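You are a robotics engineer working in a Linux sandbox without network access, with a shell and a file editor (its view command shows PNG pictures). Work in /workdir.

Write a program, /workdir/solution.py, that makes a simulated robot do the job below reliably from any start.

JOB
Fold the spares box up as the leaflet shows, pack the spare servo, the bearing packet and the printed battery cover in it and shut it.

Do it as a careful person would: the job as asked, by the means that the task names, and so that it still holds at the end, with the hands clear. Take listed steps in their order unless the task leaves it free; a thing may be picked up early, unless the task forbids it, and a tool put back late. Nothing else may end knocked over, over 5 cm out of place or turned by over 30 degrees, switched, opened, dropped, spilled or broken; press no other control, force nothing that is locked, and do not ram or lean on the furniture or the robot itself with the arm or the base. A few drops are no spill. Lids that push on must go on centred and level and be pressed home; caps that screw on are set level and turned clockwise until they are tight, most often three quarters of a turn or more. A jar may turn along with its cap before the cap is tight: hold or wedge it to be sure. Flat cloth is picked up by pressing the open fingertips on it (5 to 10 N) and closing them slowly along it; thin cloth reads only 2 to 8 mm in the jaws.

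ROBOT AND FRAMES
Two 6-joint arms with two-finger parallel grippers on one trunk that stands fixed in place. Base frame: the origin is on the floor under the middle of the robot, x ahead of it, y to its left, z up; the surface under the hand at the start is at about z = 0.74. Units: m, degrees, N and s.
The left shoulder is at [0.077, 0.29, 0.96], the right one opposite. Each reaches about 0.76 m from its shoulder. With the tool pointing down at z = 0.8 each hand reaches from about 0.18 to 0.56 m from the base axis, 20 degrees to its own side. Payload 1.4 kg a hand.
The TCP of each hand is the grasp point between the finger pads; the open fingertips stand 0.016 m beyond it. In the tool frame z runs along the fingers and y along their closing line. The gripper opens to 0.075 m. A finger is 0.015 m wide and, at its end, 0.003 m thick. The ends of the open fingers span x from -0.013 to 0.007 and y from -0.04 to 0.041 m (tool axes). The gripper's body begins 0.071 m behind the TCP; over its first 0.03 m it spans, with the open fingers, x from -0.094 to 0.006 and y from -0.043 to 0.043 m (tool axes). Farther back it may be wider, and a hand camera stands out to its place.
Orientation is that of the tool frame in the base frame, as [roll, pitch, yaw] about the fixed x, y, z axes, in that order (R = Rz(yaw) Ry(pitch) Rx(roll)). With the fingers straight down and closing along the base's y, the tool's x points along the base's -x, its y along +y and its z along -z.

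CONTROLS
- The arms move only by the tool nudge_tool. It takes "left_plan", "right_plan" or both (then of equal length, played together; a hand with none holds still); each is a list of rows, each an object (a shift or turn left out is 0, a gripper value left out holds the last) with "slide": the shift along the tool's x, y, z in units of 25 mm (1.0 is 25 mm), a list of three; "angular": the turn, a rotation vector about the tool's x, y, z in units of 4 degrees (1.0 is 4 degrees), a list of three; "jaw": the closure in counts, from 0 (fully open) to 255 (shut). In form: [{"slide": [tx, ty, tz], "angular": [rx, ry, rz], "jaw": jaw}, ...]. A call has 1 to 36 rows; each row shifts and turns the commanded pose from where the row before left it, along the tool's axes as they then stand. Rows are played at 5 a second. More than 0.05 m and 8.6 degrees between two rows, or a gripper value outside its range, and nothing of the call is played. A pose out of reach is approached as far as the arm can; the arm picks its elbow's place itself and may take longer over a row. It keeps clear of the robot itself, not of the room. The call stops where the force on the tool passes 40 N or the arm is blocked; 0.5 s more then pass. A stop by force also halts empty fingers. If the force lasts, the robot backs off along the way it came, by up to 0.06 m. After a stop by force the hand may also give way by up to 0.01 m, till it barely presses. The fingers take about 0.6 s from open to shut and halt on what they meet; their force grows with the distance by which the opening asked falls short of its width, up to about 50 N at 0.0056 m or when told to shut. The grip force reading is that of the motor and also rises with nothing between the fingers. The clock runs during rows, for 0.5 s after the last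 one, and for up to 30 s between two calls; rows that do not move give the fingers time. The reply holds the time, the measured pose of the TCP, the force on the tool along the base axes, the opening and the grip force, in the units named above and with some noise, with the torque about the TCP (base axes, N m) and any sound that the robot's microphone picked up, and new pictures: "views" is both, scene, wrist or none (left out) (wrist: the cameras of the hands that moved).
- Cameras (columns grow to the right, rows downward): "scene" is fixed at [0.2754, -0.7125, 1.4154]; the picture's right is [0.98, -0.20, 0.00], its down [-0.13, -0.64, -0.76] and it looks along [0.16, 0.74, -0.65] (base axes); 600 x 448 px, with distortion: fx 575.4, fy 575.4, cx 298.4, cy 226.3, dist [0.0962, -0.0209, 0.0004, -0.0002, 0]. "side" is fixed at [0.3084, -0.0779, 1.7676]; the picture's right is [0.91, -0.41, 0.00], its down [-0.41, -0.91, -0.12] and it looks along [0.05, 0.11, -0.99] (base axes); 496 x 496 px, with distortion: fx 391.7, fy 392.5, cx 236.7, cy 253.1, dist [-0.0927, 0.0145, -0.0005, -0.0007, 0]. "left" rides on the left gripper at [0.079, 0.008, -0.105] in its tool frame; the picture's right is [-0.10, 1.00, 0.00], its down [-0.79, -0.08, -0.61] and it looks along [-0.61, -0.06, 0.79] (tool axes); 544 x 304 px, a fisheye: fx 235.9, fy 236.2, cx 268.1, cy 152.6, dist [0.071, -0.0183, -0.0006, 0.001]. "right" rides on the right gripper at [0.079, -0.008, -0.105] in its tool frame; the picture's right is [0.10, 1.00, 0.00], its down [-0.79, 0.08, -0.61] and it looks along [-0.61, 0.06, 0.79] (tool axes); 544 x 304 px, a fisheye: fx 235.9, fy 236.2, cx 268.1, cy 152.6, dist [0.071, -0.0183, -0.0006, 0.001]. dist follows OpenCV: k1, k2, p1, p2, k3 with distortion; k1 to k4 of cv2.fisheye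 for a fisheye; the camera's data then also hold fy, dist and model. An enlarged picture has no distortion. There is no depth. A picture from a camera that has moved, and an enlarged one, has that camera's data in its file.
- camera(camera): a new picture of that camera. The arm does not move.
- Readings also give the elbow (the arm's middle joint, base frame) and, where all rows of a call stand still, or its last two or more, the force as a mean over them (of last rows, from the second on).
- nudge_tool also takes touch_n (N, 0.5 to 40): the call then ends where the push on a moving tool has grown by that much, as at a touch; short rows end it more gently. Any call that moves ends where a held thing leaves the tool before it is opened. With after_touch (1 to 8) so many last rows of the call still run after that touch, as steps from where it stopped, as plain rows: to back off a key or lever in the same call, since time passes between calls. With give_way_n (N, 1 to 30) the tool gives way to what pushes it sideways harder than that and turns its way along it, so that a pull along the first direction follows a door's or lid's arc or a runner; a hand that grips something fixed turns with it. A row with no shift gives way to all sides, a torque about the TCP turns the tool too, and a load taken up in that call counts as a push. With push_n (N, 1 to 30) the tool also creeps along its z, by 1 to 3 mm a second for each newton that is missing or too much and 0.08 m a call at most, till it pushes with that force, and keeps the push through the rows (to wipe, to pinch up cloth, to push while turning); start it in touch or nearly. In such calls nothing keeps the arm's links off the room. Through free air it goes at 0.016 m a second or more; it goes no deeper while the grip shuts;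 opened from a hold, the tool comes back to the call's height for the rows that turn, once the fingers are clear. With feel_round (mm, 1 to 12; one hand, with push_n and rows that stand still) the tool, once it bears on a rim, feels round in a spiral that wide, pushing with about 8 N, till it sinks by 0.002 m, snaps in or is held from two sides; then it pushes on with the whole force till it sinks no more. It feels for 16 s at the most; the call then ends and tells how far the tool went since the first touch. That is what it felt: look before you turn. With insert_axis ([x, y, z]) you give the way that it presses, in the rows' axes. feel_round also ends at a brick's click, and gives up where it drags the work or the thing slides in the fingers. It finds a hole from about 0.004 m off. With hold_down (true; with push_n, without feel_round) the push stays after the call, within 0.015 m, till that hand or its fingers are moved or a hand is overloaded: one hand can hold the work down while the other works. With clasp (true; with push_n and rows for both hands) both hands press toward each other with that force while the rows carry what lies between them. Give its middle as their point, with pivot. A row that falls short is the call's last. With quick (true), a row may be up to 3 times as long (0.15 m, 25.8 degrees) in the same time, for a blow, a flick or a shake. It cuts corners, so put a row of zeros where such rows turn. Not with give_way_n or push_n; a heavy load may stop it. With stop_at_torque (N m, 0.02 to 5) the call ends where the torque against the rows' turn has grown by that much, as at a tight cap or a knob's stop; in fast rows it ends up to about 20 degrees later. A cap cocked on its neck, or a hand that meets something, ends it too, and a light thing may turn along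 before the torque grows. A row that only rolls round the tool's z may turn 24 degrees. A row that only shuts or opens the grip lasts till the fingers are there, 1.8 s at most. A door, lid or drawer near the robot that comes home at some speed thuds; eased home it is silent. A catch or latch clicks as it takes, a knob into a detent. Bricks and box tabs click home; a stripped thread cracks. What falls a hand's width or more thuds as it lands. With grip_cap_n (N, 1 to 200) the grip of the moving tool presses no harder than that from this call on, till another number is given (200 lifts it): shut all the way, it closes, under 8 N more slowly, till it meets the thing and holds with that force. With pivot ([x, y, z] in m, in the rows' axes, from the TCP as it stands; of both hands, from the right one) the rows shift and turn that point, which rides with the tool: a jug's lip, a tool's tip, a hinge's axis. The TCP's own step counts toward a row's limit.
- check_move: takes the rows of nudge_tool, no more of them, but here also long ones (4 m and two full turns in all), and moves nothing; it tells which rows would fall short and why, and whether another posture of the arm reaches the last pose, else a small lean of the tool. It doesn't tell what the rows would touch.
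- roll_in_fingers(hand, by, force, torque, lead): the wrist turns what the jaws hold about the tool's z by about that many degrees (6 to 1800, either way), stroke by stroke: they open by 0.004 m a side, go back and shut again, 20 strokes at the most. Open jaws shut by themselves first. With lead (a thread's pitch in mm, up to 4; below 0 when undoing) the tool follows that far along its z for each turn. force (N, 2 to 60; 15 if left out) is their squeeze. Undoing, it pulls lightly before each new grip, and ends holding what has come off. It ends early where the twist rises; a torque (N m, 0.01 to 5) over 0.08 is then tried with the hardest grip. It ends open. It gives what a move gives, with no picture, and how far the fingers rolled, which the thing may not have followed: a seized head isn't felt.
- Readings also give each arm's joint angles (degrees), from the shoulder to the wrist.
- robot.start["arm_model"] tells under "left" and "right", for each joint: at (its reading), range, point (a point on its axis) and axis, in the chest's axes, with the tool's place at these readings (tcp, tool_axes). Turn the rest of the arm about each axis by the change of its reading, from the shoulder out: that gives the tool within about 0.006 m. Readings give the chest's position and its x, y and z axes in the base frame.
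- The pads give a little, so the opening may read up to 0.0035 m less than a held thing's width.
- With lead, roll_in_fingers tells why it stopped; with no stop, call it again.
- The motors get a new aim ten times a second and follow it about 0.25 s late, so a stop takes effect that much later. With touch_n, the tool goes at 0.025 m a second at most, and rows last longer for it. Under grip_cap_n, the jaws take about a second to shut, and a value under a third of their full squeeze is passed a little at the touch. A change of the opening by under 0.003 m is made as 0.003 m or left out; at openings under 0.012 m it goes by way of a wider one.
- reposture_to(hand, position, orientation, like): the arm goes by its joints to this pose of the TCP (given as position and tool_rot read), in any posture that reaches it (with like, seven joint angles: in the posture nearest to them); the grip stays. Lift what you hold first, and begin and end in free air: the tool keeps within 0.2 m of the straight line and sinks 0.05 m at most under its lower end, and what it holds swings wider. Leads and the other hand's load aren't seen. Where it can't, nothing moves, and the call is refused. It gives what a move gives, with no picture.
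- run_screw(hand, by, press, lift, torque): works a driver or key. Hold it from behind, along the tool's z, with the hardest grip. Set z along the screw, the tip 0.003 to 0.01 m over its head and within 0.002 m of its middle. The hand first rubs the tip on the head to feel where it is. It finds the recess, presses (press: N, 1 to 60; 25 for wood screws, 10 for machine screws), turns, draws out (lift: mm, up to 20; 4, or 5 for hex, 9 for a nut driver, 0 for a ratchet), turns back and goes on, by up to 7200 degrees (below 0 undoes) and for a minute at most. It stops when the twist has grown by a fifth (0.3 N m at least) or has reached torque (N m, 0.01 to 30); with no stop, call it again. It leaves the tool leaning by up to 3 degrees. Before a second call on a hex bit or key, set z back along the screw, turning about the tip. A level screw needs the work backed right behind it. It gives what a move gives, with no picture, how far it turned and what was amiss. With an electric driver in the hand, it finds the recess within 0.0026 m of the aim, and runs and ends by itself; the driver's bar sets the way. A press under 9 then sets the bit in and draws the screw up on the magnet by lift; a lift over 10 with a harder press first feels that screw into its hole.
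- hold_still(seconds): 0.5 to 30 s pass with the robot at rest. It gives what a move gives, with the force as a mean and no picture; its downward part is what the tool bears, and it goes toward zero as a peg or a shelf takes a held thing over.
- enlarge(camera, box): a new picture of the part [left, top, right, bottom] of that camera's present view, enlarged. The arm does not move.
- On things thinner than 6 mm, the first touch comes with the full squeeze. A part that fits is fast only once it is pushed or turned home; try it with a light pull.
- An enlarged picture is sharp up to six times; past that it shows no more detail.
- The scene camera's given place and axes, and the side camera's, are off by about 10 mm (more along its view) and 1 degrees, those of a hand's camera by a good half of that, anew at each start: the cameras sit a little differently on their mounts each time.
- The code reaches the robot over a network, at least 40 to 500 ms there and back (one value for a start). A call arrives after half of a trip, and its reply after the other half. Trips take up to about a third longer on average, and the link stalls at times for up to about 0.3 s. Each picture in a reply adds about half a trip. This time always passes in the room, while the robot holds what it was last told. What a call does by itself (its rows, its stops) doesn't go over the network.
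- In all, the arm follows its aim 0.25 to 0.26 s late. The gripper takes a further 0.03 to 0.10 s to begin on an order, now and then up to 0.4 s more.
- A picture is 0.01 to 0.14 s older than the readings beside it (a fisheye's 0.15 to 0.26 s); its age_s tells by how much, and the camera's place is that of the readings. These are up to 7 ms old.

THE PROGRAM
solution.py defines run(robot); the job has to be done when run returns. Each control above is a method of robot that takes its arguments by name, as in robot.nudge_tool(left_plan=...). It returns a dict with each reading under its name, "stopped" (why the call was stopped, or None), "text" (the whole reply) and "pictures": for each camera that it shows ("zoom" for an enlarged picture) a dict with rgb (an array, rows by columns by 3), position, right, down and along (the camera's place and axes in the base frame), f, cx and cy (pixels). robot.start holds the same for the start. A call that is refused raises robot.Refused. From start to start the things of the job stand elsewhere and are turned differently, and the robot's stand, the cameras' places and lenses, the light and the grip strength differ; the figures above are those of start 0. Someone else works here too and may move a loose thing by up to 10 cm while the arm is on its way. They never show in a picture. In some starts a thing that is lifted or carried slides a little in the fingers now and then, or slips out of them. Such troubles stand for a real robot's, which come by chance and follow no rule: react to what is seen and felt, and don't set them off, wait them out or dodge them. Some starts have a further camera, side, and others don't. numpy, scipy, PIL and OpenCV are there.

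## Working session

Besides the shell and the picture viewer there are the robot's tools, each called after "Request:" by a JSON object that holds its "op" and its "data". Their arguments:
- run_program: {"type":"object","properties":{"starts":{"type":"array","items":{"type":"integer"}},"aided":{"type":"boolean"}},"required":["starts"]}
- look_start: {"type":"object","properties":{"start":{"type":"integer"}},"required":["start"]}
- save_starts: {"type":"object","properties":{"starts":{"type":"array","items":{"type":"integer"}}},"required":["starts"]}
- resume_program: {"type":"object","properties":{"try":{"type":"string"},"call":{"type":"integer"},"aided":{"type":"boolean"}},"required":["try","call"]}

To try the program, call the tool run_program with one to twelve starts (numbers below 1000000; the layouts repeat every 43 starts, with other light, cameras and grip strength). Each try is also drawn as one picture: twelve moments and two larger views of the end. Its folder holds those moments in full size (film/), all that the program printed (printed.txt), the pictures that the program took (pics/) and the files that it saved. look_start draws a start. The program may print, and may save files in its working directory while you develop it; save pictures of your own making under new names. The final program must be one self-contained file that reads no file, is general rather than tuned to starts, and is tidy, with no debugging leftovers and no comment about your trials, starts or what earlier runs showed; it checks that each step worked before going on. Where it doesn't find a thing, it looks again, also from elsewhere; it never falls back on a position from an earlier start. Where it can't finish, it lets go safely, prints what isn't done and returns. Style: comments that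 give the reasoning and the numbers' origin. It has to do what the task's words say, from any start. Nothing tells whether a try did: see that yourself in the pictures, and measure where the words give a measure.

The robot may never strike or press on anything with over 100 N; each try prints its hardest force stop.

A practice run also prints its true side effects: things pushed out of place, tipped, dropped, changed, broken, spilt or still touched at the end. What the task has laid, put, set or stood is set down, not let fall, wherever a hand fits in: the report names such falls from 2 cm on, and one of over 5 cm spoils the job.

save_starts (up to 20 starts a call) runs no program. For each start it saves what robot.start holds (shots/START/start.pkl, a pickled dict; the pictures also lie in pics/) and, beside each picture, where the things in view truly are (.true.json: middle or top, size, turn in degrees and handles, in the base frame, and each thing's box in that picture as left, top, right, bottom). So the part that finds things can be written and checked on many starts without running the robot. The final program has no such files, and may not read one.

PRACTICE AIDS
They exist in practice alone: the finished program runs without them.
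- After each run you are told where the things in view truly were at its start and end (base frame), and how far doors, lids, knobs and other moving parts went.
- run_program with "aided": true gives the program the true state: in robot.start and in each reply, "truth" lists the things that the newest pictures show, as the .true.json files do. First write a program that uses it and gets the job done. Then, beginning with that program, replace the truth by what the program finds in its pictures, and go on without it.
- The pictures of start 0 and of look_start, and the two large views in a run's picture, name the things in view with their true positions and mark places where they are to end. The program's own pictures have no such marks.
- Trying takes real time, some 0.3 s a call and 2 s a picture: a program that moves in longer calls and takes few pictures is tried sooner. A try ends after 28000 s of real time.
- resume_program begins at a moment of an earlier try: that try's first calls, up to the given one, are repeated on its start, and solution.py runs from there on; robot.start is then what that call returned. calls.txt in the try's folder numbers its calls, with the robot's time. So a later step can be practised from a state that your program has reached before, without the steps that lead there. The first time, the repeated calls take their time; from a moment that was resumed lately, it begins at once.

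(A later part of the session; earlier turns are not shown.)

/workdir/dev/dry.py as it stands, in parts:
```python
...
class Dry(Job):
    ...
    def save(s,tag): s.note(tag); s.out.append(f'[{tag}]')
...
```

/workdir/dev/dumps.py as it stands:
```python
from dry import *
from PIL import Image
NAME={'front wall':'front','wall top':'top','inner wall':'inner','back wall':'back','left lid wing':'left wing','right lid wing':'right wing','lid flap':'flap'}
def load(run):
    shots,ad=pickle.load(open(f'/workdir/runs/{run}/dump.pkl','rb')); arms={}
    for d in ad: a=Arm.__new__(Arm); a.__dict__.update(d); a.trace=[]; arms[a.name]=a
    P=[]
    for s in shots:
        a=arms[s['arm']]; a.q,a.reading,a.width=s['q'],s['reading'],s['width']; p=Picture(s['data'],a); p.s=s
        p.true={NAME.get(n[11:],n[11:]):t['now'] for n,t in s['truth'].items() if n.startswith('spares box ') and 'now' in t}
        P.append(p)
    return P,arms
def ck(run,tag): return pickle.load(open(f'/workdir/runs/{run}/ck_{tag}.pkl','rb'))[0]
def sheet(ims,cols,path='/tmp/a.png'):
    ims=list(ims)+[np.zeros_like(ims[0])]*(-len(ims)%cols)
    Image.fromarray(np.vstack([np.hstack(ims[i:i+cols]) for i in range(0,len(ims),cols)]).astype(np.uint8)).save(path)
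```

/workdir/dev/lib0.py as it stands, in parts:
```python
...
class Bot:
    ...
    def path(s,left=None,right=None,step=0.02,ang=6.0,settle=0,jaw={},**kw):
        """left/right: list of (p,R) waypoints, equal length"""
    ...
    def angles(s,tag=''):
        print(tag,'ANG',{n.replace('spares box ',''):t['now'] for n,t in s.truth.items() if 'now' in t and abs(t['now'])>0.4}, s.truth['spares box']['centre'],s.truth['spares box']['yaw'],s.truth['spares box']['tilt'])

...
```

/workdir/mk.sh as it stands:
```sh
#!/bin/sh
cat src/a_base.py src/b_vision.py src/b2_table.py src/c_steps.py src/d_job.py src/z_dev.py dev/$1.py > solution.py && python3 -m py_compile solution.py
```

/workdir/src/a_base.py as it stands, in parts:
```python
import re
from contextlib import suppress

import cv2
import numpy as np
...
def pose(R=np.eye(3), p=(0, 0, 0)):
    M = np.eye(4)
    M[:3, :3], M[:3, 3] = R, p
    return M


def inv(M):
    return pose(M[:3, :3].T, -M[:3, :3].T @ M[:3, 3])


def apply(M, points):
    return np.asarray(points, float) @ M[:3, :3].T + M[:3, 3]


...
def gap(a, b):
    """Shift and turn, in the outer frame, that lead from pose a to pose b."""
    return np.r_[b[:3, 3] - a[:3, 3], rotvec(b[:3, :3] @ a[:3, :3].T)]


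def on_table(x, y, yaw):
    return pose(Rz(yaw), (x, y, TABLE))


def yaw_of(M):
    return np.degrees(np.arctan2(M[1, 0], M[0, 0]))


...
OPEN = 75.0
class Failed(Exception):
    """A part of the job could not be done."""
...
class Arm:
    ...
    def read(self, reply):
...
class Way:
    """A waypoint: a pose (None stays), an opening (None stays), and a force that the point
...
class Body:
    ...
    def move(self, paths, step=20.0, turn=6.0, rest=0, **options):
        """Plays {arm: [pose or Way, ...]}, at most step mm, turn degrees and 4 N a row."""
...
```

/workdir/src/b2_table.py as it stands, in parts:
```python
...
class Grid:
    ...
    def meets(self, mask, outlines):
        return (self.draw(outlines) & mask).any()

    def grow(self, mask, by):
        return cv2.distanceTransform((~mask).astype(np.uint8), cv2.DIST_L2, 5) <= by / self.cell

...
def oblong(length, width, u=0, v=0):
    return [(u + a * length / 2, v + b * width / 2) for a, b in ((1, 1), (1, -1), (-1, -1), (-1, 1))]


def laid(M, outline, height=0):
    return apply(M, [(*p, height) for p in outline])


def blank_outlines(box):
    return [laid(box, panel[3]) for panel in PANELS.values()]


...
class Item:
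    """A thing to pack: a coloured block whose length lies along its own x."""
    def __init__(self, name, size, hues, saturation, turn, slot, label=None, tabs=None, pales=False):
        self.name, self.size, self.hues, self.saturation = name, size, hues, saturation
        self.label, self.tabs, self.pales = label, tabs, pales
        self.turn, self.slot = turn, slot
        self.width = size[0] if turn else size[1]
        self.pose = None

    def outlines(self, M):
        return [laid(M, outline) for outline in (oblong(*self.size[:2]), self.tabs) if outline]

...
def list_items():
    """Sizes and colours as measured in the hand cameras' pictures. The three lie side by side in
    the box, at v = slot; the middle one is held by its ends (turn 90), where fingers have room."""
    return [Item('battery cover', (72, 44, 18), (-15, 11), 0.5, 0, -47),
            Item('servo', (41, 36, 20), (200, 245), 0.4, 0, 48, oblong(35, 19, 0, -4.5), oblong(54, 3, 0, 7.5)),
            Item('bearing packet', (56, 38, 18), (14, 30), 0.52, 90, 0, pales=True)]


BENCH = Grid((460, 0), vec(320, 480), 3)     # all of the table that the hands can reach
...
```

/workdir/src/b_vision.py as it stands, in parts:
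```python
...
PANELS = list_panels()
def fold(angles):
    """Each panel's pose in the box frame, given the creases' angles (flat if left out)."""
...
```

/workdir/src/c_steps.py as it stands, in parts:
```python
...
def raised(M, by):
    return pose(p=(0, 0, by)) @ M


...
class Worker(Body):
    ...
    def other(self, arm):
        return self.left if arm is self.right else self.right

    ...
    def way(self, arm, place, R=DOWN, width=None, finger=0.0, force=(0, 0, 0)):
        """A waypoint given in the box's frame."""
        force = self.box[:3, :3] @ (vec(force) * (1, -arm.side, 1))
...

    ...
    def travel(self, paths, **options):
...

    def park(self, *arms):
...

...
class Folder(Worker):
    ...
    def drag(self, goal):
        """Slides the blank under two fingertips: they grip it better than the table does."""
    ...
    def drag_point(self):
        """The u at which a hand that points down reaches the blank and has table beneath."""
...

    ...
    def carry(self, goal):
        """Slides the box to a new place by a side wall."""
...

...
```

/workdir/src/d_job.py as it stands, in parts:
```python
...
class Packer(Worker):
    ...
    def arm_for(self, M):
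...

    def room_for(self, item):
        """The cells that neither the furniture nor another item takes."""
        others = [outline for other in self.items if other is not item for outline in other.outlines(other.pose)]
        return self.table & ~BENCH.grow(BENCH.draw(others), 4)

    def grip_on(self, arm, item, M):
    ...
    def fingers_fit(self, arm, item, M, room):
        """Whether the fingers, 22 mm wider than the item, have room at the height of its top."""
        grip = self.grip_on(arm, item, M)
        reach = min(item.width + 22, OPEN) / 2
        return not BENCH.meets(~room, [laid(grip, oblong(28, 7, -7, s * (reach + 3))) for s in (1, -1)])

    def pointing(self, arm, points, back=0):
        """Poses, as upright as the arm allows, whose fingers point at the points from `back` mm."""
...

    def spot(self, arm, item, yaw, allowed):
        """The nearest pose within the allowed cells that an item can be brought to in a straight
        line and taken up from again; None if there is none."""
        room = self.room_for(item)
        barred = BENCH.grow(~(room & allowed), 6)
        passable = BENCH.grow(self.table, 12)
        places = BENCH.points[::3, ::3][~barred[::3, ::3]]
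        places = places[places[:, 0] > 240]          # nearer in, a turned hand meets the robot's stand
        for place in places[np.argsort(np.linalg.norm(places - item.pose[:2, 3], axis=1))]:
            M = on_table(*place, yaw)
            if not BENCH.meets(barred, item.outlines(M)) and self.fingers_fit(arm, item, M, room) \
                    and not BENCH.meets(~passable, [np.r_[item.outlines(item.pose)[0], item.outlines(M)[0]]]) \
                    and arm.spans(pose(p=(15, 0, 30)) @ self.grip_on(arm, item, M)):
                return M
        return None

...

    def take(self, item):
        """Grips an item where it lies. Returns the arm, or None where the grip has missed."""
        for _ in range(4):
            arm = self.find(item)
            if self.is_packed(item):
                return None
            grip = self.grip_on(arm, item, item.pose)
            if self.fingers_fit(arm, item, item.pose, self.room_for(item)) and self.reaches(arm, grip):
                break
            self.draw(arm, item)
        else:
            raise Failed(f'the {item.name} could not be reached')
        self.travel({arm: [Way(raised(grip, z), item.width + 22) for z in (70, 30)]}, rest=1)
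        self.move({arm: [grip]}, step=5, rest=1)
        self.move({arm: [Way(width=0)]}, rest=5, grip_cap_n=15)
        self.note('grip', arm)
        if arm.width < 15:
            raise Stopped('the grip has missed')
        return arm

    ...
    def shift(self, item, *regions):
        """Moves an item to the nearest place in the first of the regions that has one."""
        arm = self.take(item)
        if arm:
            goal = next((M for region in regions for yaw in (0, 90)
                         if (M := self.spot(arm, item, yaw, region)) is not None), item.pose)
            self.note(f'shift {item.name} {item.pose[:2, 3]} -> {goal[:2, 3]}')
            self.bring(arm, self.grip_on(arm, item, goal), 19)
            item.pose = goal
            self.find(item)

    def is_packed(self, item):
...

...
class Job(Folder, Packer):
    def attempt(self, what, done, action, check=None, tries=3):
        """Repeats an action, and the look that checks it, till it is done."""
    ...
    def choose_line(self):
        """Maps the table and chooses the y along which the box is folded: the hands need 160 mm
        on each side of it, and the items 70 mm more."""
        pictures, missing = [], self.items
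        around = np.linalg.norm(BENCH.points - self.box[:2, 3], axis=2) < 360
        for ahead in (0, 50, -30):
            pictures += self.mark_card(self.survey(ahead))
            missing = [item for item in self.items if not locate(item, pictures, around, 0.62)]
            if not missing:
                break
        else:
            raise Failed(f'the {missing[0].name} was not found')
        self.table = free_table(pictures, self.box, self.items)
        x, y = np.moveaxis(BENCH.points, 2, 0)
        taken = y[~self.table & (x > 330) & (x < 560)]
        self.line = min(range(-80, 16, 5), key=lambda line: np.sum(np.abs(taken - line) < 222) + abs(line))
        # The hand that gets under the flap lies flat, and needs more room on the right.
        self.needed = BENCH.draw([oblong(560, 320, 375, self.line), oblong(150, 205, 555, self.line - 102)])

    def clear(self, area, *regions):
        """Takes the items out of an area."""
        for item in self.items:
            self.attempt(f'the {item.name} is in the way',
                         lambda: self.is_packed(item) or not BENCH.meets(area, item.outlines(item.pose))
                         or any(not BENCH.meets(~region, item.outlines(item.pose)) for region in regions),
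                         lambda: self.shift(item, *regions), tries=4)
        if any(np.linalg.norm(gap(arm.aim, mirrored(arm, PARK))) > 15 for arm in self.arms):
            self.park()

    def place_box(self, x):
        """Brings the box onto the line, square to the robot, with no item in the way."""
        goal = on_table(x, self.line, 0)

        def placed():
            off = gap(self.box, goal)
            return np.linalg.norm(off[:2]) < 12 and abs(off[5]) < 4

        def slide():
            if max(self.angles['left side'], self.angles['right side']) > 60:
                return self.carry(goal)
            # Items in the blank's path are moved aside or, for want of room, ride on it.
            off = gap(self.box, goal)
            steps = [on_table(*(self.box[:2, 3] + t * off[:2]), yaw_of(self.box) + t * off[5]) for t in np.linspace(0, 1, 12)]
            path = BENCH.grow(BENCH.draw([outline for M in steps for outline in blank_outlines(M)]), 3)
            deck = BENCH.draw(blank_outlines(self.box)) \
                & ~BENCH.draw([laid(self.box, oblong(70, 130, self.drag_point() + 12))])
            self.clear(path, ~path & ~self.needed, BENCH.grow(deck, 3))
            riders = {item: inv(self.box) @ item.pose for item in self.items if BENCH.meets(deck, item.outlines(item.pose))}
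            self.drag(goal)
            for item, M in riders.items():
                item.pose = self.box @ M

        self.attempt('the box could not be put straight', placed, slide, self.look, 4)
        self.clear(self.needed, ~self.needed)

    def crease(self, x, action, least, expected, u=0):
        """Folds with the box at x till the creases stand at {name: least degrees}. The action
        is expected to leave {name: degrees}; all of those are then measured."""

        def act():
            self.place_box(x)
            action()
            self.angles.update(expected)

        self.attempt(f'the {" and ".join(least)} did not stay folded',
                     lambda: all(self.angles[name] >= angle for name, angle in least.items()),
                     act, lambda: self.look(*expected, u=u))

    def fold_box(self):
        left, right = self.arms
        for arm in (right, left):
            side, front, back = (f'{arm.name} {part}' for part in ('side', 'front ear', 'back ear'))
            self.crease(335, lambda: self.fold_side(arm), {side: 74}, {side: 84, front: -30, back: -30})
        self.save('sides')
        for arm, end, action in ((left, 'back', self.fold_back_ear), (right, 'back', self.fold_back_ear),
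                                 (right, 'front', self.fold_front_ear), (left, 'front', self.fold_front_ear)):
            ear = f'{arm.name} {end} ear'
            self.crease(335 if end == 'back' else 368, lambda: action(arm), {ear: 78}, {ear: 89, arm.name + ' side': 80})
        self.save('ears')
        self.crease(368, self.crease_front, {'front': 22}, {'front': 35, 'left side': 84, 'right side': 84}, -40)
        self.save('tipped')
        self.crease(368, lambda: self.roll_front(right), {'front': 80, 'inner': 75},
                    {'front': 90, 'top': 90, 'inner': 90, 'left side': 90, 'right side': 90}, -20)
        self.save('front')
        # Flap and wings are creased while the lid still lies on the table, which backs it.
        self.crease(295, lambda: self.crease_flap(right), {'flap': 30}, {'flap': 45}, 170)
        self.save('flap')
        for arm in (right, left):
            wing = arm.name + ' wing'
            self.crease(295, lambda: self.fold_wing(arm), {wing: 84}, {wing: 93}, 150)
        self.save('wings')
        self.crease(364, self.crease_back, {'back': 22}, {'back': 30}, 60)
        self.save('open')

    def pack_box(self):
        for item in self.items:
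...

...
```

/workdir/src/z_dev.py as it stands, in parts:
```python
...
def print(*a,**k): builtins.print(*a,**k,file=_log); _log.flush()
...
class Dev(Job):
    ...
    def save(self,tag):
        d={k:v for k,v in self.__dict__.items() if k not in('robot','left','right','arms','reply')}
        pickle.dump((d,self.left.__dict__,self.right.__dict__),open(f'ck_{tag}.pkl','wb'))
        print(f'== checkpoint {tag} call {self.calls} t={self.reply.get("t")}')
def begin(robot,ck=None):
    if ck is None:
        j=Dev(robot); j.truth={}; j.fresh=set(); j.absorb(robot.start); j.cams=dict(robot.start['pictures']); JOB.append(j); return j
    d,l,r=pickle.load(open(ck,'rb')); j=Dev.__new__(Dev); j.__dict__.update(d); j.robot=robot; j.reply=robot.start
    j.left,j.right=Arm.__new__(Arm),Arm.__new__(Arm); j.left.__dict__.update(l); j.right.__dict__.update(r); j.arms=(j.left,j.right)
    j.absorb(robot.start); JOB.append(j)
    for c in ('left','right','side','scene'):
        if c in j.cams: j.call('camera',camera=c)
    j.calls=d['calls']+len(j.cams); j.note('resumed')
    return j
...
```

```bash
cd /workdir && python3 - <<'E'
p='src/z_dev.py'; s=open(p).read()
s=s.replace("""'arms','reply')}
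""","""'arms','reply')}
        d['items']=[i.__dict__ for i in self.items]
""")
s=s.replace("j.__dict__.update(d); j.robot=robot;","j.__dict__.update(d); j.items=list_items(); [i.__dict__.update(e) for i,e in zip(j.items,d['items'])]; j.robot=robot;")
open(p,'w').write(s)
E
cat > /tmp/t6.py <<'E'
import sys,time; sys.path.insert(0,'/workdir/dev')
from dumps import *
class D(Dry):
    def survey(s,ahead=0): return s.P[:6]
    def find(s,item): return s.arm_for(item.pose)
    def look(s,*a,**k): s.park()
    def call(s,c,**k):
        for a in s.arms: a.width=40
        return super().call(c,**k)
    def note(s,tag,*a):
        if tag.startswith(('shift','drawn','dragged')): s.out.append(tag)
        super().note(tag)
    def draw(s,arm,item): a=item.pose[:2,3].copy(); super().draw(arm,item); s.out.append(f'draw {item.name} {a.round()} {item.pose[:2,3]}')
ims=[]
for s in (0,1,2,4,5,7,9,11,13,19):
    P,arms=load(f'061_start{s}'); c=ck(f'061_start{s}','cal'); j=D(s); j.P=P; j.box=c['box']; j.park(); t0=time.time()
    j.choose_line(); im=np.dstack([j.table*120]*3); im[BENCH.draw(blank_outlines(j.box))]=(150,110,60)
    for it in j.items: im[BENCH.draw(it.outlines(it.pose))]=(255,0,0)
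    try:
        j.place_box(335)
        im[BENCH.draw(blank_outlines(j.box))]+=(0,0,120)
        for it in j.items: im[BENCH.draw(it.outlines(it.pose))]=(0,255,0)
        j.box=on_table(364,j.line,0); j.angles['inner']=90; j.pack_box()
    except Failed as e: print('FAILED',e)
    ims.append(im[::-1,::-1]); print(s,j.line,f'{time.time()-t0:.0f}s',' | '.join(j.out))
sheet(ims,4)
E
python3 /tmp/t6.py; ./mk.sh x17
```

```text
0 0 2s dragged | [packed]
FAILED the battery cover is in the way
1 15 31s shift battery cover [ 279.8 -108.6] -> [302. -12.] | dragged | shift battery cover [258.5 -94.8] -> [258.5 -94.8] | shift battery cover [258.5 -94.8] -> [258.5 -94.8] | shift battery cover [258.5 -94.8] -> [258.5 -94.8] | shift battery cover [258.5 -94.8] -> [258.5 -94.8]
2 0 3s shift servo [228.1 190.3] -> [401. 204.] | dragged | shift battery cover [ 319.6 -186.3] -> [ 320. -192.] | drawn | draw bearing packet [329. 214.] [320. 177.] | [packed]
4 0 4s shift battery cover [ 274.2 -204.8] -> [ 275. -219.] | shift bearing packet [389.2 147.9] -> [392. 186.] | dragged | [packed]
5 -80 6s drawn | draw servo [342.  84.] [374.  60.] | shift servo [374.  60.] -> [428. 114.] | dragged | shift battery cover [ 464.1 -282.9] -> [ 464. -318.] | drawn | draw bearing packet [530. 112.] [455.  51.] | grip:l miss0 el42 lim13 | shift bearing packet [455.  51.] -> [509. 114.] | set down:l miss0 el42 lim18 | grip:l miss0 el41 lim10 | set down:l miss11 el30 lim2 | grip:l miss6 el28 lim2 | set down:l miss0 el20 lim2 | packed:l miss11 el12 lim2 | [packed]
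7 0 11s drawn | draw servo [204. 130.] [248. 132.] | shift servo [248. 132.] -> [248. 132.] | shift bearing packet [330.8 205.3] -> [329. 186.] | dragged | shift servo [199.2  61.4] -> [248. 186.] | shift bearing packet [281.6 113.2] -> [329. 186.] | [packed]
9 0 11s shift servo [409.3 223.2] -> [410. 240.] | dragged | shift battery cover [ 487.  -186.8] -> [ 428. -192.] | drawn | draw bearing packet [694. 119.] [536. 186.] | grip:l miss0 el42 lim14 | set down:l miss0 el42 lim13 | [packed]
11 0 22s shift battery cover [ 470.2 -145.7] -> [ 428. -192.] | drawn | draw bearing packet [574. 240.] [518. 213.] | shift bearing packet [518. 213.] -> [518. 213.] | dragged | on item:l miss0 el41 lim22 | drawn | draw bearing packet [543.  59.] [491.  42.] | grip:l miss0 el43 lim14 | shift bearing packet [491.  42.] -> [491. 186.] | [packed]
FAILED the servo is in the way
13 -40 34s grip:l miss0 el28 lim7 | shift bearing packet [509.3  84. ] -> [509. 150.] | set down:l miss0 el38 lim16 | dragged | shift servo [273.2 146.1] -> [273.2 146.1] | shift servo [273.2 146.1] -> [273.2 146.1] | shift servo [273.2 146.1] -> [273.2 146.1] | shift servo [273.2 146.1] -> [273.2 146.1]
19 -40 3s shift battery cover [ 396.8 -268.5] -> [ 401. -291.] | shift servo [244.2 118.8] -> [437. 150.] | grip:l miss0 el36 lim11 | shift bearing packet [508.7 132.7] -> [518. 150.] | set down:l miss0 el33 lim14 | dragged | [packed]
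```

View /tmp/a.png

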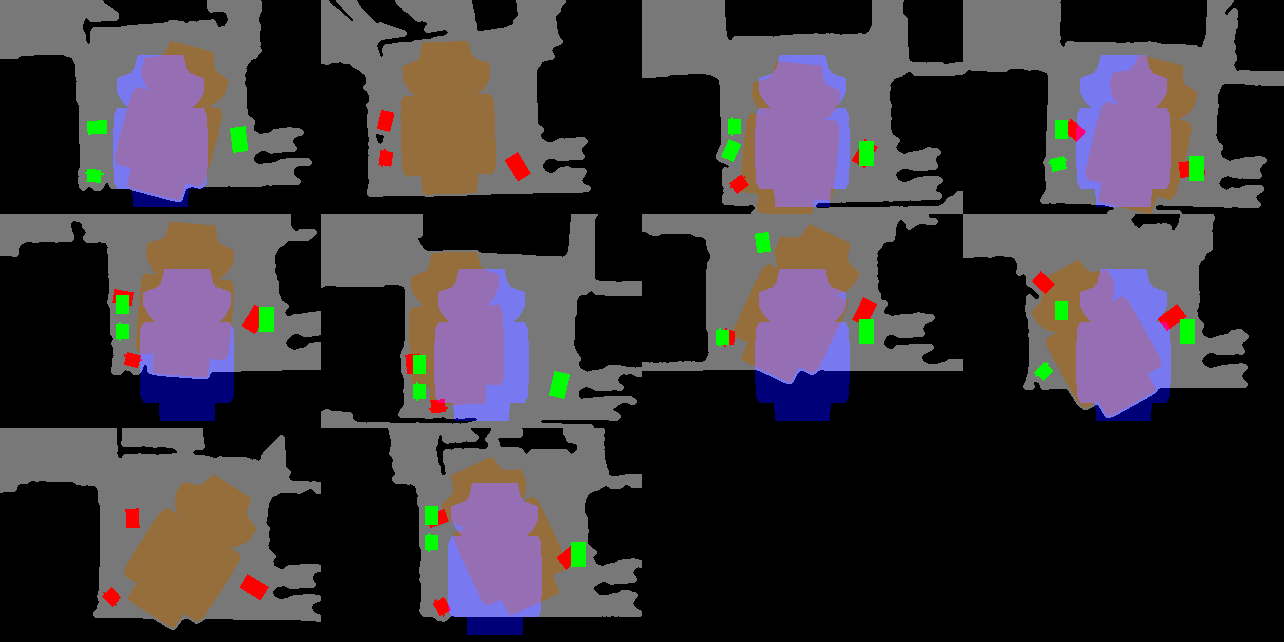

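```bash
cd /workdir && python3 - <<'E'
p='src/d_job.py'; s=open(p).read()
s=s.replace('''        """The cells that neither the furniture nor another item takes."""
        others = [outline for other in self.items if other is not item for outline in other.outlines(other.pose)]
        return self.table & ~BENCH.grow(BENCH.draw(others), 4)
''','''        """The cells in which nothing stands but this item."""
        others = [outline for other in self.items if other is not item for outline in other.outlines(other.pose)]
        return self.unblocked & ~BENCH.grow(BENCH.draw(others), 4)
''')
a=s.index("    def spot("); b=s.index("    def take(")
s=s[:a]+'''    def spot(self, arm, item, yaws, regions):
        """The nearest pose, in the first region that has one, to which an item can be brought in
        a straight line and from which it can be taken up again; None if there is none."""
        room = self.room_for(item)
        here = item.outlines(item.pose)[0]
        blocked = ~BENCH.grow(self.unblocked | BENCH.draw([here]), 12)
        for region, yaw in product(regions, yaws):
            barred = BENCH.grow(~(room & region & self.table), 4)
            places = BENCH.points[::2, ::2][~BENCH.grow(barred, 15)[::2, ::2]]
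            places = places[places[:, 0] > 240]      # nearer in, a turned hand meets the robot's stand
            for place in places[np.argsort(np.linalg.norm(places - item.pose[:2, 3], axis=1))]:
                M = on_table(*place, yaw)
                if np.linalg.norm(place - arm.points[0, :2]) < 450 and not BENCH.meets(barred, item.outlines(M)) \\
                        and self.fingers_fit(arm, item, M, room) \\
                        and not BENCH.meets(blocked, [np.r_[here, item.outlines(M)[0]]]):
                    return M
        return None

    def draw(self, arm, item):
        """Slides an item that can't be gripped where it lies, under a fingertip, to where it can."""
        away = np.linalg.norm(BENCH.points - item.pose[:2, 3], axis=2) > 8
        bare = away & ~BENCH.draw([apply(self.box @ M, [(*p, 0) for p in PANELS[name][3]])
                                   for name, M in fold(self.angles).items()])
        goal = self.spot(arm, item, [yaw_of(item.pose)], [bare & ~self.needed, bare, away])
        if goal is None:
            raise Failed(f'the {item.name} could not be reached')
        first, last = self.pointing(arm, [apply(M, (0, 0, item.size[2])) for M in (item.pose, goal)])
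        self.travel({arm: [Way(raised(first @ pose(p=(0, 0, -30)), 30), 0), raised(first, 12)]})
        self.move({arm: [first, Way(first, force=(0, 0, -7))]}, step=3)
        self.note('on item', arm)
        self.move({arm: [Way(last, force=(0, 0, -7)), last]}, step=6, rest=1)
        self.note(f'drawn {item.name} {item.pose[:2, 3]} -> {goal[:2, 3]}', arm)
        self.travel({arm: [raised(last, 60)]})
        item.pose = goal

'''+s[b:]
s=s.replace('''            goal = next((M for region in regions for yaw in (0, 90)
                         if (M := self.spot(arm, item, yaw, region)) is not None), item.pose)
''','''            goal = self.spot(arm, item, (0, 90), regions)
            goal = item.pose if goal is None else goal
''')
a=s.index("        x, y = np.moveaxis(BENCH.points"); b=s.index("    def crease(")
s=s[:a]+'''        x, y = np.moveaxis(BENCH.points, 2, 0)
        taken = y[~self.table & (x > 330) & (x < 560)]
        self.line = min(range(-80, 21, 5), key=lambda line: np.sum(np.abs(taken - line + 4) < 226) + abs(line))
        beside = np.abs(y[0] - self.line) < 220
        edge = np.percentile(x[:, 0][self.table[:, beside].argmax(0)], 70)
        self.unblocked = self.table | (x < edge + 12)
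        # The card's own sweep, the fingers at the sides and wings, and the hand under the flap.
        self.needed = BENCH.draw([oblong(*size, x, self.line + v) for *size, x, v in (
            (540, 292, 380, 0), (60, 320, 347, 0), (50, 300, 485, 0), (150, 205, 555, -102))])

    def clear(self, area, *regions):
        """Moves the items that are in an area into one of the regions; True if there were any."""

        def out(item):
            outlines = item.outlines(item.pose)
            return self.is_packed(item) or not BENCH.meets(area, outlines) \\
                or any(not BENCH.meets(~region, outlines) for region in regions)

        in_the_way = [item for item in self.items if not out(item)]
        for item in in_the_way:
            self.attempt(f'the {item.name} is in the way', lambda: out(item), lambda: self.shift(item, *regions), tries=4)
        if in_the_way:
            self.park()
            self.look()
        return bool(in_the_way)

    def place_box(self, x):
        """Brings the box onto the line, square to the robot, with no item in the way."""
        goal = on_table(x, self.line, 0)

        def placed():
            off = gap(self.box, goal)
            return np.linalg.norm(off[:2]) < 12 and abs(off[5]) < 4

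        def slide():
            if max(self.angles['left side'], self.angles['right side']) > 60:
                return self.carry(goal)
            # Items in the blank's path are moved aside or, for want of room, ride on its far part.
            off = gap(self.box, goal)
            steps = [on_table(*(self.box[:2, 3] + t * off[:2]), yaw_of(self.box) + t * off[5]) for t in np.linspace(0, 1, 12)]
            path = BENCH.grow(BENCH.draw([outline for M in steps for outline in blank_outlines(M)]), 3)
            deck = BENCH.grow(BENCH.draw(blank_outlines(self.box)), 3) & ~BENCH.draw(
                [laid(self.box, part) for part in (oblong(200, 300, -120), oblong(70, 130, self.drag_point() + 12, 0))])
            self.clear(path, ~path & ~self.needed, ~path, deck)
            riders = {item: inv(self.box) @ item.pose for item in self.items if BENCH.meets(deck & path, [item.pose[None, :3, 3]])}
            self.drag(goal)
            for item, M in riders.items():
                item.pose = self.box @ M

        self.attempt('the box could not be put straight', placed, slide, self.look, 4)
        self.clear(self.needed, ~self.needed)

'''+s[b:]
s=s.replace('''        self.save('wings')
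''','''        self.save('wings')
        # The box is now narrow and may come nearer to the middle, where both hands reach into it.
        self.line -= np.clip(self.line, -40, 40)
        self.needed = BENCH.draw([oblong(400, 210, 400, self.line)])
''')
open(p,'w').write(s)
p='src/a_base.py'; s=open(p).read()
s=s.replace("from contextlib import suppress\n","from contextlib import suppress\nfrom itertools import product\n")
open(p,'w').write(s)
E
sed -i "/def draw/d; s/j.box=on_table(364,j.line,0);/j.line-=np.clip(j.line,-40,40); j.box=on_table(364,j.line,0);/" /tmp/t6.py; python3 /tmp/t6.py; ./mk.sh x17
```

```text
0 0 2s dragged | [packed]
1 0 3s shift battery cover [ 279.8 -108.6] -> [ 242. -156.] | dragged | drawn bearing packet [418.2 287.5] -> [410. 258.] | [packed]
2 0 3s shift servo [228.1 190.3] -> [392. 198.] | dragged | shift battery cover [ 319.6 -186.3] -> [ 320. -186.] | drawn bearing packet [328.9 213.8] -> [362. 192.] | [packed]
4 0 3s shift battery cover [ 274.2 -204.8] -> [ 272. -216.] | shift bearing packet [389.2 147.9] -> [410. 174.] | dragged | [packed]
5 -40 3s shift servo [342.5  83.9] -> [404. 102.] | dragged | shift battery cover [ 464.1 -282.9] -> [ 464. -312.] | drawn bearing packet [529.8 112.4] -> [458. 102.] | [packed]
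7 0 4s drawn servo [203.9 130. ] -> [242. -48.] | shift servo [242. -48.] -> [ 290. -174.] | shift bearing packet [330.8 205.3] -> [398. 192.] | dragged | shift bearing packet [350.8 117.4] -> [350. 186.] | drawn battery cover [ 267.7 -234.1] -> [ 320. -234.] | [packed]
9 0 4s shift servo [409.3 223.2] -> [410. 234.] | dragged | shift battery cover [ 487.  -186.8] -> [ 434. -186.] | drawn bearing packet [694.5 118.7] -> [494. 186.] | [packed]
11 0 4s shift battery cover [ 470.2 -145.7] -> [ 434. -174.] | drawn bearing packet [574.2 240.4] -> [500. 222.] | shift bearing packet [500. 222.] -> [404. 258.] | dragged | [packed]
13 0 3s grip:l miss0 el28 lim7 | shift bearing packet [509.3  84. ] -> [476. 138.] | set down:l miss0 el38 lim16 | dragged | [packed]
19 0 4s shift battery cover [ 396.8 -268.5] -> [ 398. -288.] | shift servo [244.2 118.8] -> [242. 132.] | grip:l miss0 el36 lim11 | shift bearing packet [508.7 132.7] -> [482. 144.] | set down:l miss0 el43 lim19 | dragged | [packed]
```

```bash
cd /workdir && python3 - <<'E'
p='src/d_job.py'; s=open(p).read()
a=s.index("    def spot("); b=s.index("    def draw(")
s=s[:a]+'''    def spot(self, arm, item, yaws, regions):
        """A near pose to which an item can be brought in a straight line and from which it can be
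        taken up again, or None. Each of the regions is worth a detour of 60 mm over the next."""
        room = self.room_for(item)
        here = item.outlines(item.pose)[0]
        blocked = ~BENCH.grow(self.unblocked | BENCH.draw([here]), 12)
        # Nearer than 240 mm a turned hand meets the robot's stand; 450 mm is an upright hand's reach.
        handy = (BENCH.points[..., 0] > 240) & (np.linalg.norm(BENCH.points - arm.points[0, :2], axis=2) < 450)
        choices = []
        for rank, region in enumerate(regions):
            barred = BENCH.grow(~(room & region & self.table), 4)
            for place in BENCH.points[::2, ::2][(handy & ~BENCH.grow(barred, 15))[::2, ::2]]:
                choices.append((np.linalg.norm(place - item.pose[:2, 3]) + 60 * rank, place, barred))
        for (_, place, barred), yaw in product(sorted(choices, key=lambda choice: choice[0]), yaws):
            M = on_table(*place, yaw)
            if not BENCH.meets(barred, item.outlines(M)) and self.fingers_fit(arm, item, M, room) \\
                    and not BENCH.meets(blocked, [np.r_[here, item.outlines(M)[0]]]):
                return M
        return None

'''+s[b:]
s=s.replace("22 mm wider","16 mm wider").replace("min(item.width + 22, OPEN) / 2","item.width / 2 + 8").replace("item.width + 22)","item.width + 16)")
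s=s.replace("[bare & ~self.needed, bare, away]","[bare, away]")
open(p,'w').write(s)
p='src/b2_table.py'; s=open(p).read()
s=s.replace("Item('servo', (41, 36, 20)","Item('servo', (41, 36, 20)")
s=s.replace("        self.width = size[0] if turn else size[1]\n","        self.width = size[0] if turn else size[1] + 4 * bool(tabs)    # the servo's shaft adds 4 mm\n")
open(p,'w').write(s)
E
python3 /tmp/t6.py; ./mk.sh x17
```

```text
0 0 2s dragged | [packed]
1 0 3s shift battery cover [ 279.8 -108.6] -> [ 242. -156.] | dragged | [packed]
2 0 3s shift servo [228.1 190.3] -> [392. 198.] | dragged | shift battery cover [ 319.6 -186.3] -> [ 320. -186.] | [packed]
4 0 4s shift battery cover [ 274.2 -204.8] -> [ 272. -216.] | shift bearing packet [389.2 147.9] -> [410. 174.] | dragged | [packed]
5 -40 4s shift servo [342.5  83.9] -> [344. 114.] | dragged | shift battery cover [ 464.1 -282.9] -> [ 452. -282.] | drawn bearing packet [529.8 112.4] -> [464. 108.] | [packed]
7 0 4s drawn servo [203.9 130. ] -> [242. 132.] | shift servo [242. 132.] -> [392. 174.] | drawn bearing packet [330.8 205.3] -> [320. 168.] | shift bearing packet [320. 168.] -> [440. 174.] | dragged | drawn servo [344.3  99.5] -> [344. 174.] | shift servo [344. 174.] -> [344. 186.] | shift bearing packet [392.3  98.3] -> [416. 174.] | [packed]
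9 0 4s shift servo [409.3 223.2] -> [410. 234.] | dragged | shift battery cover [ 487.  -186.8] -> [ 452. -192.] | drawn bearing packet [694.5 118.7] -> [494. 186.] | [packed]
11 0 4s shift battery cover [ 470.2 -145.7] -> [ 434. -174.] | drawn bearing packet [574.2 240.4] -> [500. 222.] | shift bearing packet [500. 222.] -> [404. 258.] | dragged | [packed]
13 0 3s grip:l miss0 el28 lim7 | shift bearing packet [509.3  84. ] -> [476. 138.] | set down:l miss0 el38 lim16 | dragged | [packed]
19 0 3s shift battery cover [ 396.8 -268.5] -> [ 398. -288.] | shift servo [244.2 118.8] -> [242. 132.] | grip:l miss0 el36 lim11 | shift bearing packet [508.7 132.7] -> [482. 144.] | set down:l miss0 el43 lim19 | dragged | [packed]
```

Request:
{"op": "run_program", "data": {"starts": [0,7,9], "aided": true}}

```text
start 0: the program ran to its end; ended at 154 s after 56 calls; force stops 0; side effects: none; picture: runs/063_start0/film.png
truly, at the start (base frame, m): spares box middle [0.364, -0.033, 0.741], turned -106.0 degrees; spare servo middle [0.254, 0.191, 0.75], turned -93.0 degrees; spares box inside top [0.365, -0.034, 0.742], turned -106.0 degrees; bearing packet middle [0.397, 0.179, 0.749], turned -88.0 degrees; printed battery cover middle [0.354, -0.241, 0.749], turned -85.0 degrees; spares box left front ear middle [0.31, 0.1, 0.741], turned to -0.0 degrees (shut 90.0, open 0.0); spares box left side middle [0.395, 0.075, 0.741], turned to -0.0 degrees (shut 90.0, open 0.0); spares box right side middle [0.332, -0.142, 0.741], turned to -0.0 degrees (shut 90.0, open 0.0); spares box right front ear middle [0.247, -0.117, 0.741], turned to -0.0 degrees (shut 90.0, open 0.0); spares box front wall middle [0.278, -0.009, 0.741], turned to -0.0 degrees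 (shut 90.0, open 0.0); spares box wall top middle [0.25, 0.0, 0.741], turned to -0.0 degrees (shut 90.0, open 0.0); spares box inner wall middle [0.222, 0.008, 0.741], turned to -0.0 degrees (shut 90.0, open 0.0); spares box right back ear middle [0.417, -0.166, 0.741], turned to 0.0 degrees (shut 90.0, open 0.0); spares box left back ear middle [0.48, 0.05, 0.741], turned to 0.0 degrees (shut 90.0, open 0.0); spares box back wall middle [0.449, -0.058, 0.741], turned to -0.0 degrees (shut 90.0, open 0.0); orange plug middle [0.295, -0.312, 0.746], turned -90.0 degrees
truly, at the end (base frame, m): spares box middle [0.329, -0.001, 0.741], turned -103.0 degrees; spare servo middle [0.254, 0.191, 0.75], turned -93.0 degrees; spares box inside top [0.331, -0.001, 0.742], turned -103.0 degrees; bearing packet middle [0.397, 0.179, 0.749], turned -88.0 degrees; printed battery cover middle [0.354, -0.241, 0.749], turned -85.0 degrees; orange plug middle [0.295, -0.312, 0.746], turned -90.0 degrees; red plug middle [0.385, -0.312, 0.746], turned -90.0 degrees; spares box left front ear middle [0.268, 0.129, 0.741], turned to -0.0 degrees (shut 90.0, open 0.0); white tray middle [0.415, 0.355, 0.758], turned -90.0 degrees; yellow plug middle [0.25, -0.432, 0.746], turned -90.0 degrees; blue plug middle [0.34, -0.432, 0.746], turned -90.0 degrees; spares box right side middle [0.304, -0.111, 0.741], turned to 0.1 degrees (shut 90.0, open 0.0); spares box left side middle [0.355, 0.109, 0.741], turned to 0.1 degrees (shut 90.0, open 0.0); spares box right back ear middle [0.39, -0.131, 0.741], turned to 0.2 degrees (shut 90.0, open 0.0); spares box right front ear middle [0.217, -0.091, 0.741], turned to 0.1 degrees (shut 90.0, open 0.0); spares box left back ear middle [0.441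, 0.089, 0.741], turned to 0.1 degrees (shut 90.0, open 0.0)
truly, parts that move: spares box left front ear turns from 90 (shut) to 0 (open) degrees: -0 at the start, -0 to -0 on the way, -0 at the end; spares box left side turns from 90 (shut) to 0 (open) degrees: -0 at the start, -0 to 0.1 on the way, 0.1 at the end; spares box right side turns from 90 (shut) to 0 (open) degrees: -0 at the start, -0 to 0.1 on the way, 0.1 at the end; spares box right front ear turns from 90 (shut) to 0 (open) degrees: -0 at the start, -0 to 0.1 on the way, 0.1 at the end; spares box front wall turns from 90 (shut) to 0 (open) degrees: -0 at the start, -0 to -0 on the way, 0 at the end; spares box wall top turns from 90 (shut) to 0 (open) degrees: -0 at the start, -0 to -0 on the way, 0 at the end; spares box inner wall turns from 90 (shut) to 0 (open) degrees: -0 at the start, -0 to -0 on the way, 0 at the end; spares box right back ear turns from 90 (shut) to 0 (open) degrees: 0 at the start, 0 to 0.2 on the way, 0.2 at the end

start 7: the program ran to its end; ended at 163 s after 84 calls; force stops 0; side effects: none; picture: runs/063_start7/film.png
truly, at the start (base frame, m): spares box middle [0.383, 0.081, 0.741], turned -87.0 degrees; spare servo middle [0.199, 0.134, 0.751], turned 96.0 degrees; spares box inside top [0.384, 0.081, 0.742], turned -87.0 degrees; bearing packet middle [0.326, 0.212, 0.751], turned 7.0 degrees; printed battery cover middle [0.272, -0.228, 0.749], turned -99.0 degrees; spares box right front ear middle [0.299, -0.035, 0.741], turned to -0.0 degrees (shut 90.0, open 0.0); spares box right side middle [0.388, -0.032, 0.741], turned to -0.0 degrees (shut 90.0, open 0.0); spares box left front ear middle [0.289, 0.19, 0.741], turned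 to 0.0 degrees (shut 90.0, open 0.0); spares box wall top middle [0.264, 0.076, 0.741], turned to -0.0 degrees (shut 90.0, open 0.0); spares box front wall middle [0.294, 0.077, 0.741], turned to 0.0 degrees (shut 90.0, open 0.0); spares box inner wall middle [0.235, 0.075, 0.741], turned to -0.0 degrees (shut 90.0, open 0.0); spares box left side middle [0.378, 0.194, 0.741], turned to -0.0 degrees (shut 90.0, open 0.0); white tray middle [0.365, 0.355, 0.758], turned -90.0 degrees; spares box left back ear middle [0.466, 0.198, 0.741], turned to 0.0 degrees (shut 90.0, open 0.0); spares box right back ear middle [0.476, -0.027, 0.741], turned to -0.0 degrees (shut 90.0, open 0.0); spares box back wall middle [0.472, 0.085, 0.741], turned to -0.0 degrees (shut 90.0, open 0.0)
truly, at the end (base frame, m): spares box middle [0.388, 0.056, 0.741], turned -82.0 degrees; spare servo middle [0.378, 0.153, 0.752], turned 96.0 degrees; spares box inside top [0.389, 0.056, 0.742], turned -82.0 degrees; bearing packet middle [0.318, 0.183, 0.751], turned 10.0 degrees; printed battery cover middle [0.272, -0.228, 0.749], turned -99.0 degrees; spares box left front ear middle [0.283, 0.154, 0.741], turned to 0.0 degrees (shut 90.0, open 0.0); spares box left side middle [0.371, 0.168, 0.741], turned to -0.0 degrees (shut 90.0, open 0.0); spares box front wall middle [0.299, 0.043, 0.741], turned to 0.1 degrees (shut 90.0, open 0.0); spares box wall top middle [0.27, 0.038, 0.741], turned to -0.1 degrees (shut 90.0, open 0.0); spares box inner wall middle [0.242, 0.034, 0.741], turned to 0.1 degrees (shut 90.0, open 0.0); spares box left back ear middle [0.459, 0.18, 0.741], turned to 0.1 degrees (shut 90.0, open 0.0); red plug middle [0.335, -0.312, 0.746], turned -90.0 degrees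; orange plug middle [0.245, -0.312, 0.746], turned -90.0 degrees; spares box back wall middle [0.476, 0.069, 0.741], turned to -0.0 degrees (shut 90.0, open 0.0); white tray middle [0.365, 0.355, 0.758], turned -90.0 degrees; blue plug middle [0.29, -0.432, 0.746], turned -90.0 degrees
truly, parts that move: spares box right front ear turns from 90 (shut) to 0 (open) degrees: -0 at the start, -0 to 0.1 on the way, 0.1 at the end; spares box right side turns from 90 (shut) to 0 (open) degrees: -0 at the start, -0 to -0 on the way, -0 at the end; spares box left front ear turns from 90 (shut) to 0 (open) degrees: 0 at the start, 0 to 0.3 on the way, 0 at the end; spares box wall top turns from 90 (shut) to 0 (open) degrees: -0 at the start, -0.1 to -0 on the way, -0.1 at the end; spares box front wall turns from 90 (shut) to 0 (open) degrees: 0 at the start, 0 to 0.1 on the way, 0.1 at the end; spares box inner wall turns from 90 (shut) to 0 (open) degrees: -0 at the start, -0.1 to 0.1 on the way, 0.1 at the end; spares box left side turns from 90 (shut) to 0 (open) degrees: -0 at the start, -0.3 to -0 on the way, -0 at the end; spares box left back ear turns from 90 (shut) to 0 (open) degrees: 0 at the start, 0 to 0.1 on the way, 0.1 at the end

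start 9: the program ran to its end; ended at 162 s after 66 calls; force stops 0; side effects: none; picture: runs/063_start9/film.png
truly, at the start (base frame, m): spares box middle [0.466, 0.041, 0.741], turned -115.0 degrees; spare servo middle [0.406, 0.229, 0.751], turned -3.0 degrees; spares box inside top [0.467, 0.041, 0.742], turned -115.0 degrees; bearing packet middle [0.695, 0.123, 0.749], turned -173.0 degrees; printed battery cover middle [0.487, -0.18, 0.749], turned 62.0 degrees; spares box right front ear middle [0.338, -0.023, 0.741], turned to -0.0 degrees (shut 90.0, open 0.0); spares box right side middle [0.418, -0.061, 0.741], turned to -0.0 degrees (shut 90.0, open 0.0); spares box left front ear middle [0.433, 0.181, 0.741], turned to -0.0 degrees (shut 90.0, open 0.0); spares box inner wall middle [0.332, 0.104, 0.741], turned to -0.0 degrees (shut 90.0, open 0.0); spares box front wall middle [0.385, 0.079, 0.741], turned to -0.0 degrees (shut 90.0, open 0.0); spares box wall top middle [0.359, 0.091, 0.741], turned to -0.0 degrees (shut 90.0, open 0.0); spares box right back ear middle [0.499, -0.098, 0.741], turned to 0.0 degrees (shut 90.0, open 0.0); orange plug middle [0.395, -0.262, 0.746], turned -90.0 degrees; spares box left side middle [0.514, 0.144, 0.741], turned to -0.0 degrees (shut 90.0, open 0.0); spares box back wall middle [0.547, 0.004, 0.741], turned to -0.0 degrees (shut 90.0, open 0.0); red plug middle [0.485, -0.262, 0.746], turned -90.0 degrees
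truly, at the end (base frame, m): spares box middle [0.341, -0.023, 0.748], turned -114.0 degrees; spare servo middle [0.408, 0.238, 0.75], turned 0.0 degrees; spares box inside top [0.342, -0.023, 0.749], turned -114.0 degrees; bearing packet middle [0.695, 0.123, 0.749], turned -173.0 degrees; printed battery cover middle [0.478, -0.199, 0.749], turned 63.0 degrees; spares box right lid wing middle [0.462, -0.189, 0.76], turned to 0.8 degrees (shut 90.0, open 0.0); spares box right back ear middle [0.376, -0.162, 0.754], turned to 0.0 degrees (shut 90.0, open 0.0); red plug middle [0.485, -0.262, 0.746], turned -90.0 degrees; spares box lid middle [0.5, -0.094, 0.76], turned to -1.2 degrees (shut 90.0, open 0.0); orange plug middle [0.395, -0.262, 0.746], turned -90.0 degrees; spares box lid flap middle [0.575, -0.127, 0.765], turned to 0.0 degrees (shut 90.0, open 0.0); spares box back wall middle [0.422, -0.059, 0.755], turned to -0.3 degrees (shut 90.0, open 0.0); spares box right side middle [0.295, -0.126, 0.747], turned to 0.5 degrees (shut 90.0, open 0.0); blue plug middle [0.44, -0.382, 0.746], turned -90.0 degrees; spares box left front ear middle [0.306, 0.116, 0.742], turned to 1.5 degrees (shut 90.0, open 0.0); spares box left lid wing middle [0.545, -0.001, 0.761], turned to 0.0 degrees (shut 90.0, open 0.0)
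truly, parts that move: spares box right front ear turns from 90 (shut) to 0 (open) degrees: -0 at the start, -0 to 0.1 on the way, 0.1 at the end; spares box right side turns from 90 (shut) to 0 (open) degrees: -0 at the start, -0 to 0.5 on the way, 0.5 at the end; spares box left front ear turns from 90 (shut) to 0 (open) degrees: -0 at the start, -0 to 1.5 on the way, 1.5 at the end; spares box inner wall turns from 90 (shut) to 0 (open) degrees: -0 at the start, -0 to 0.1 on the way, 0.1 at the end; spares box front wall turns from 90 (shut) to 0 (open) degrees: -0 at the start, -0.8 to -0 on the way, -0.7 at the end; spares box wall top turns from 90 (shut) to 0 (open) degrees: -0 at the start, -0 to 0.1 on the way, 0.1 at the end; spares box right back ear turns from 90 (shut) to 0 (open) degrees: 0 at the start, 0 to 0 on the way, 0 at the end; spares box left side turns from 90 (shut) to 0 (open) degrees: -0 at the start, -0 to 0.1 on the way, 0.1 at the end
```

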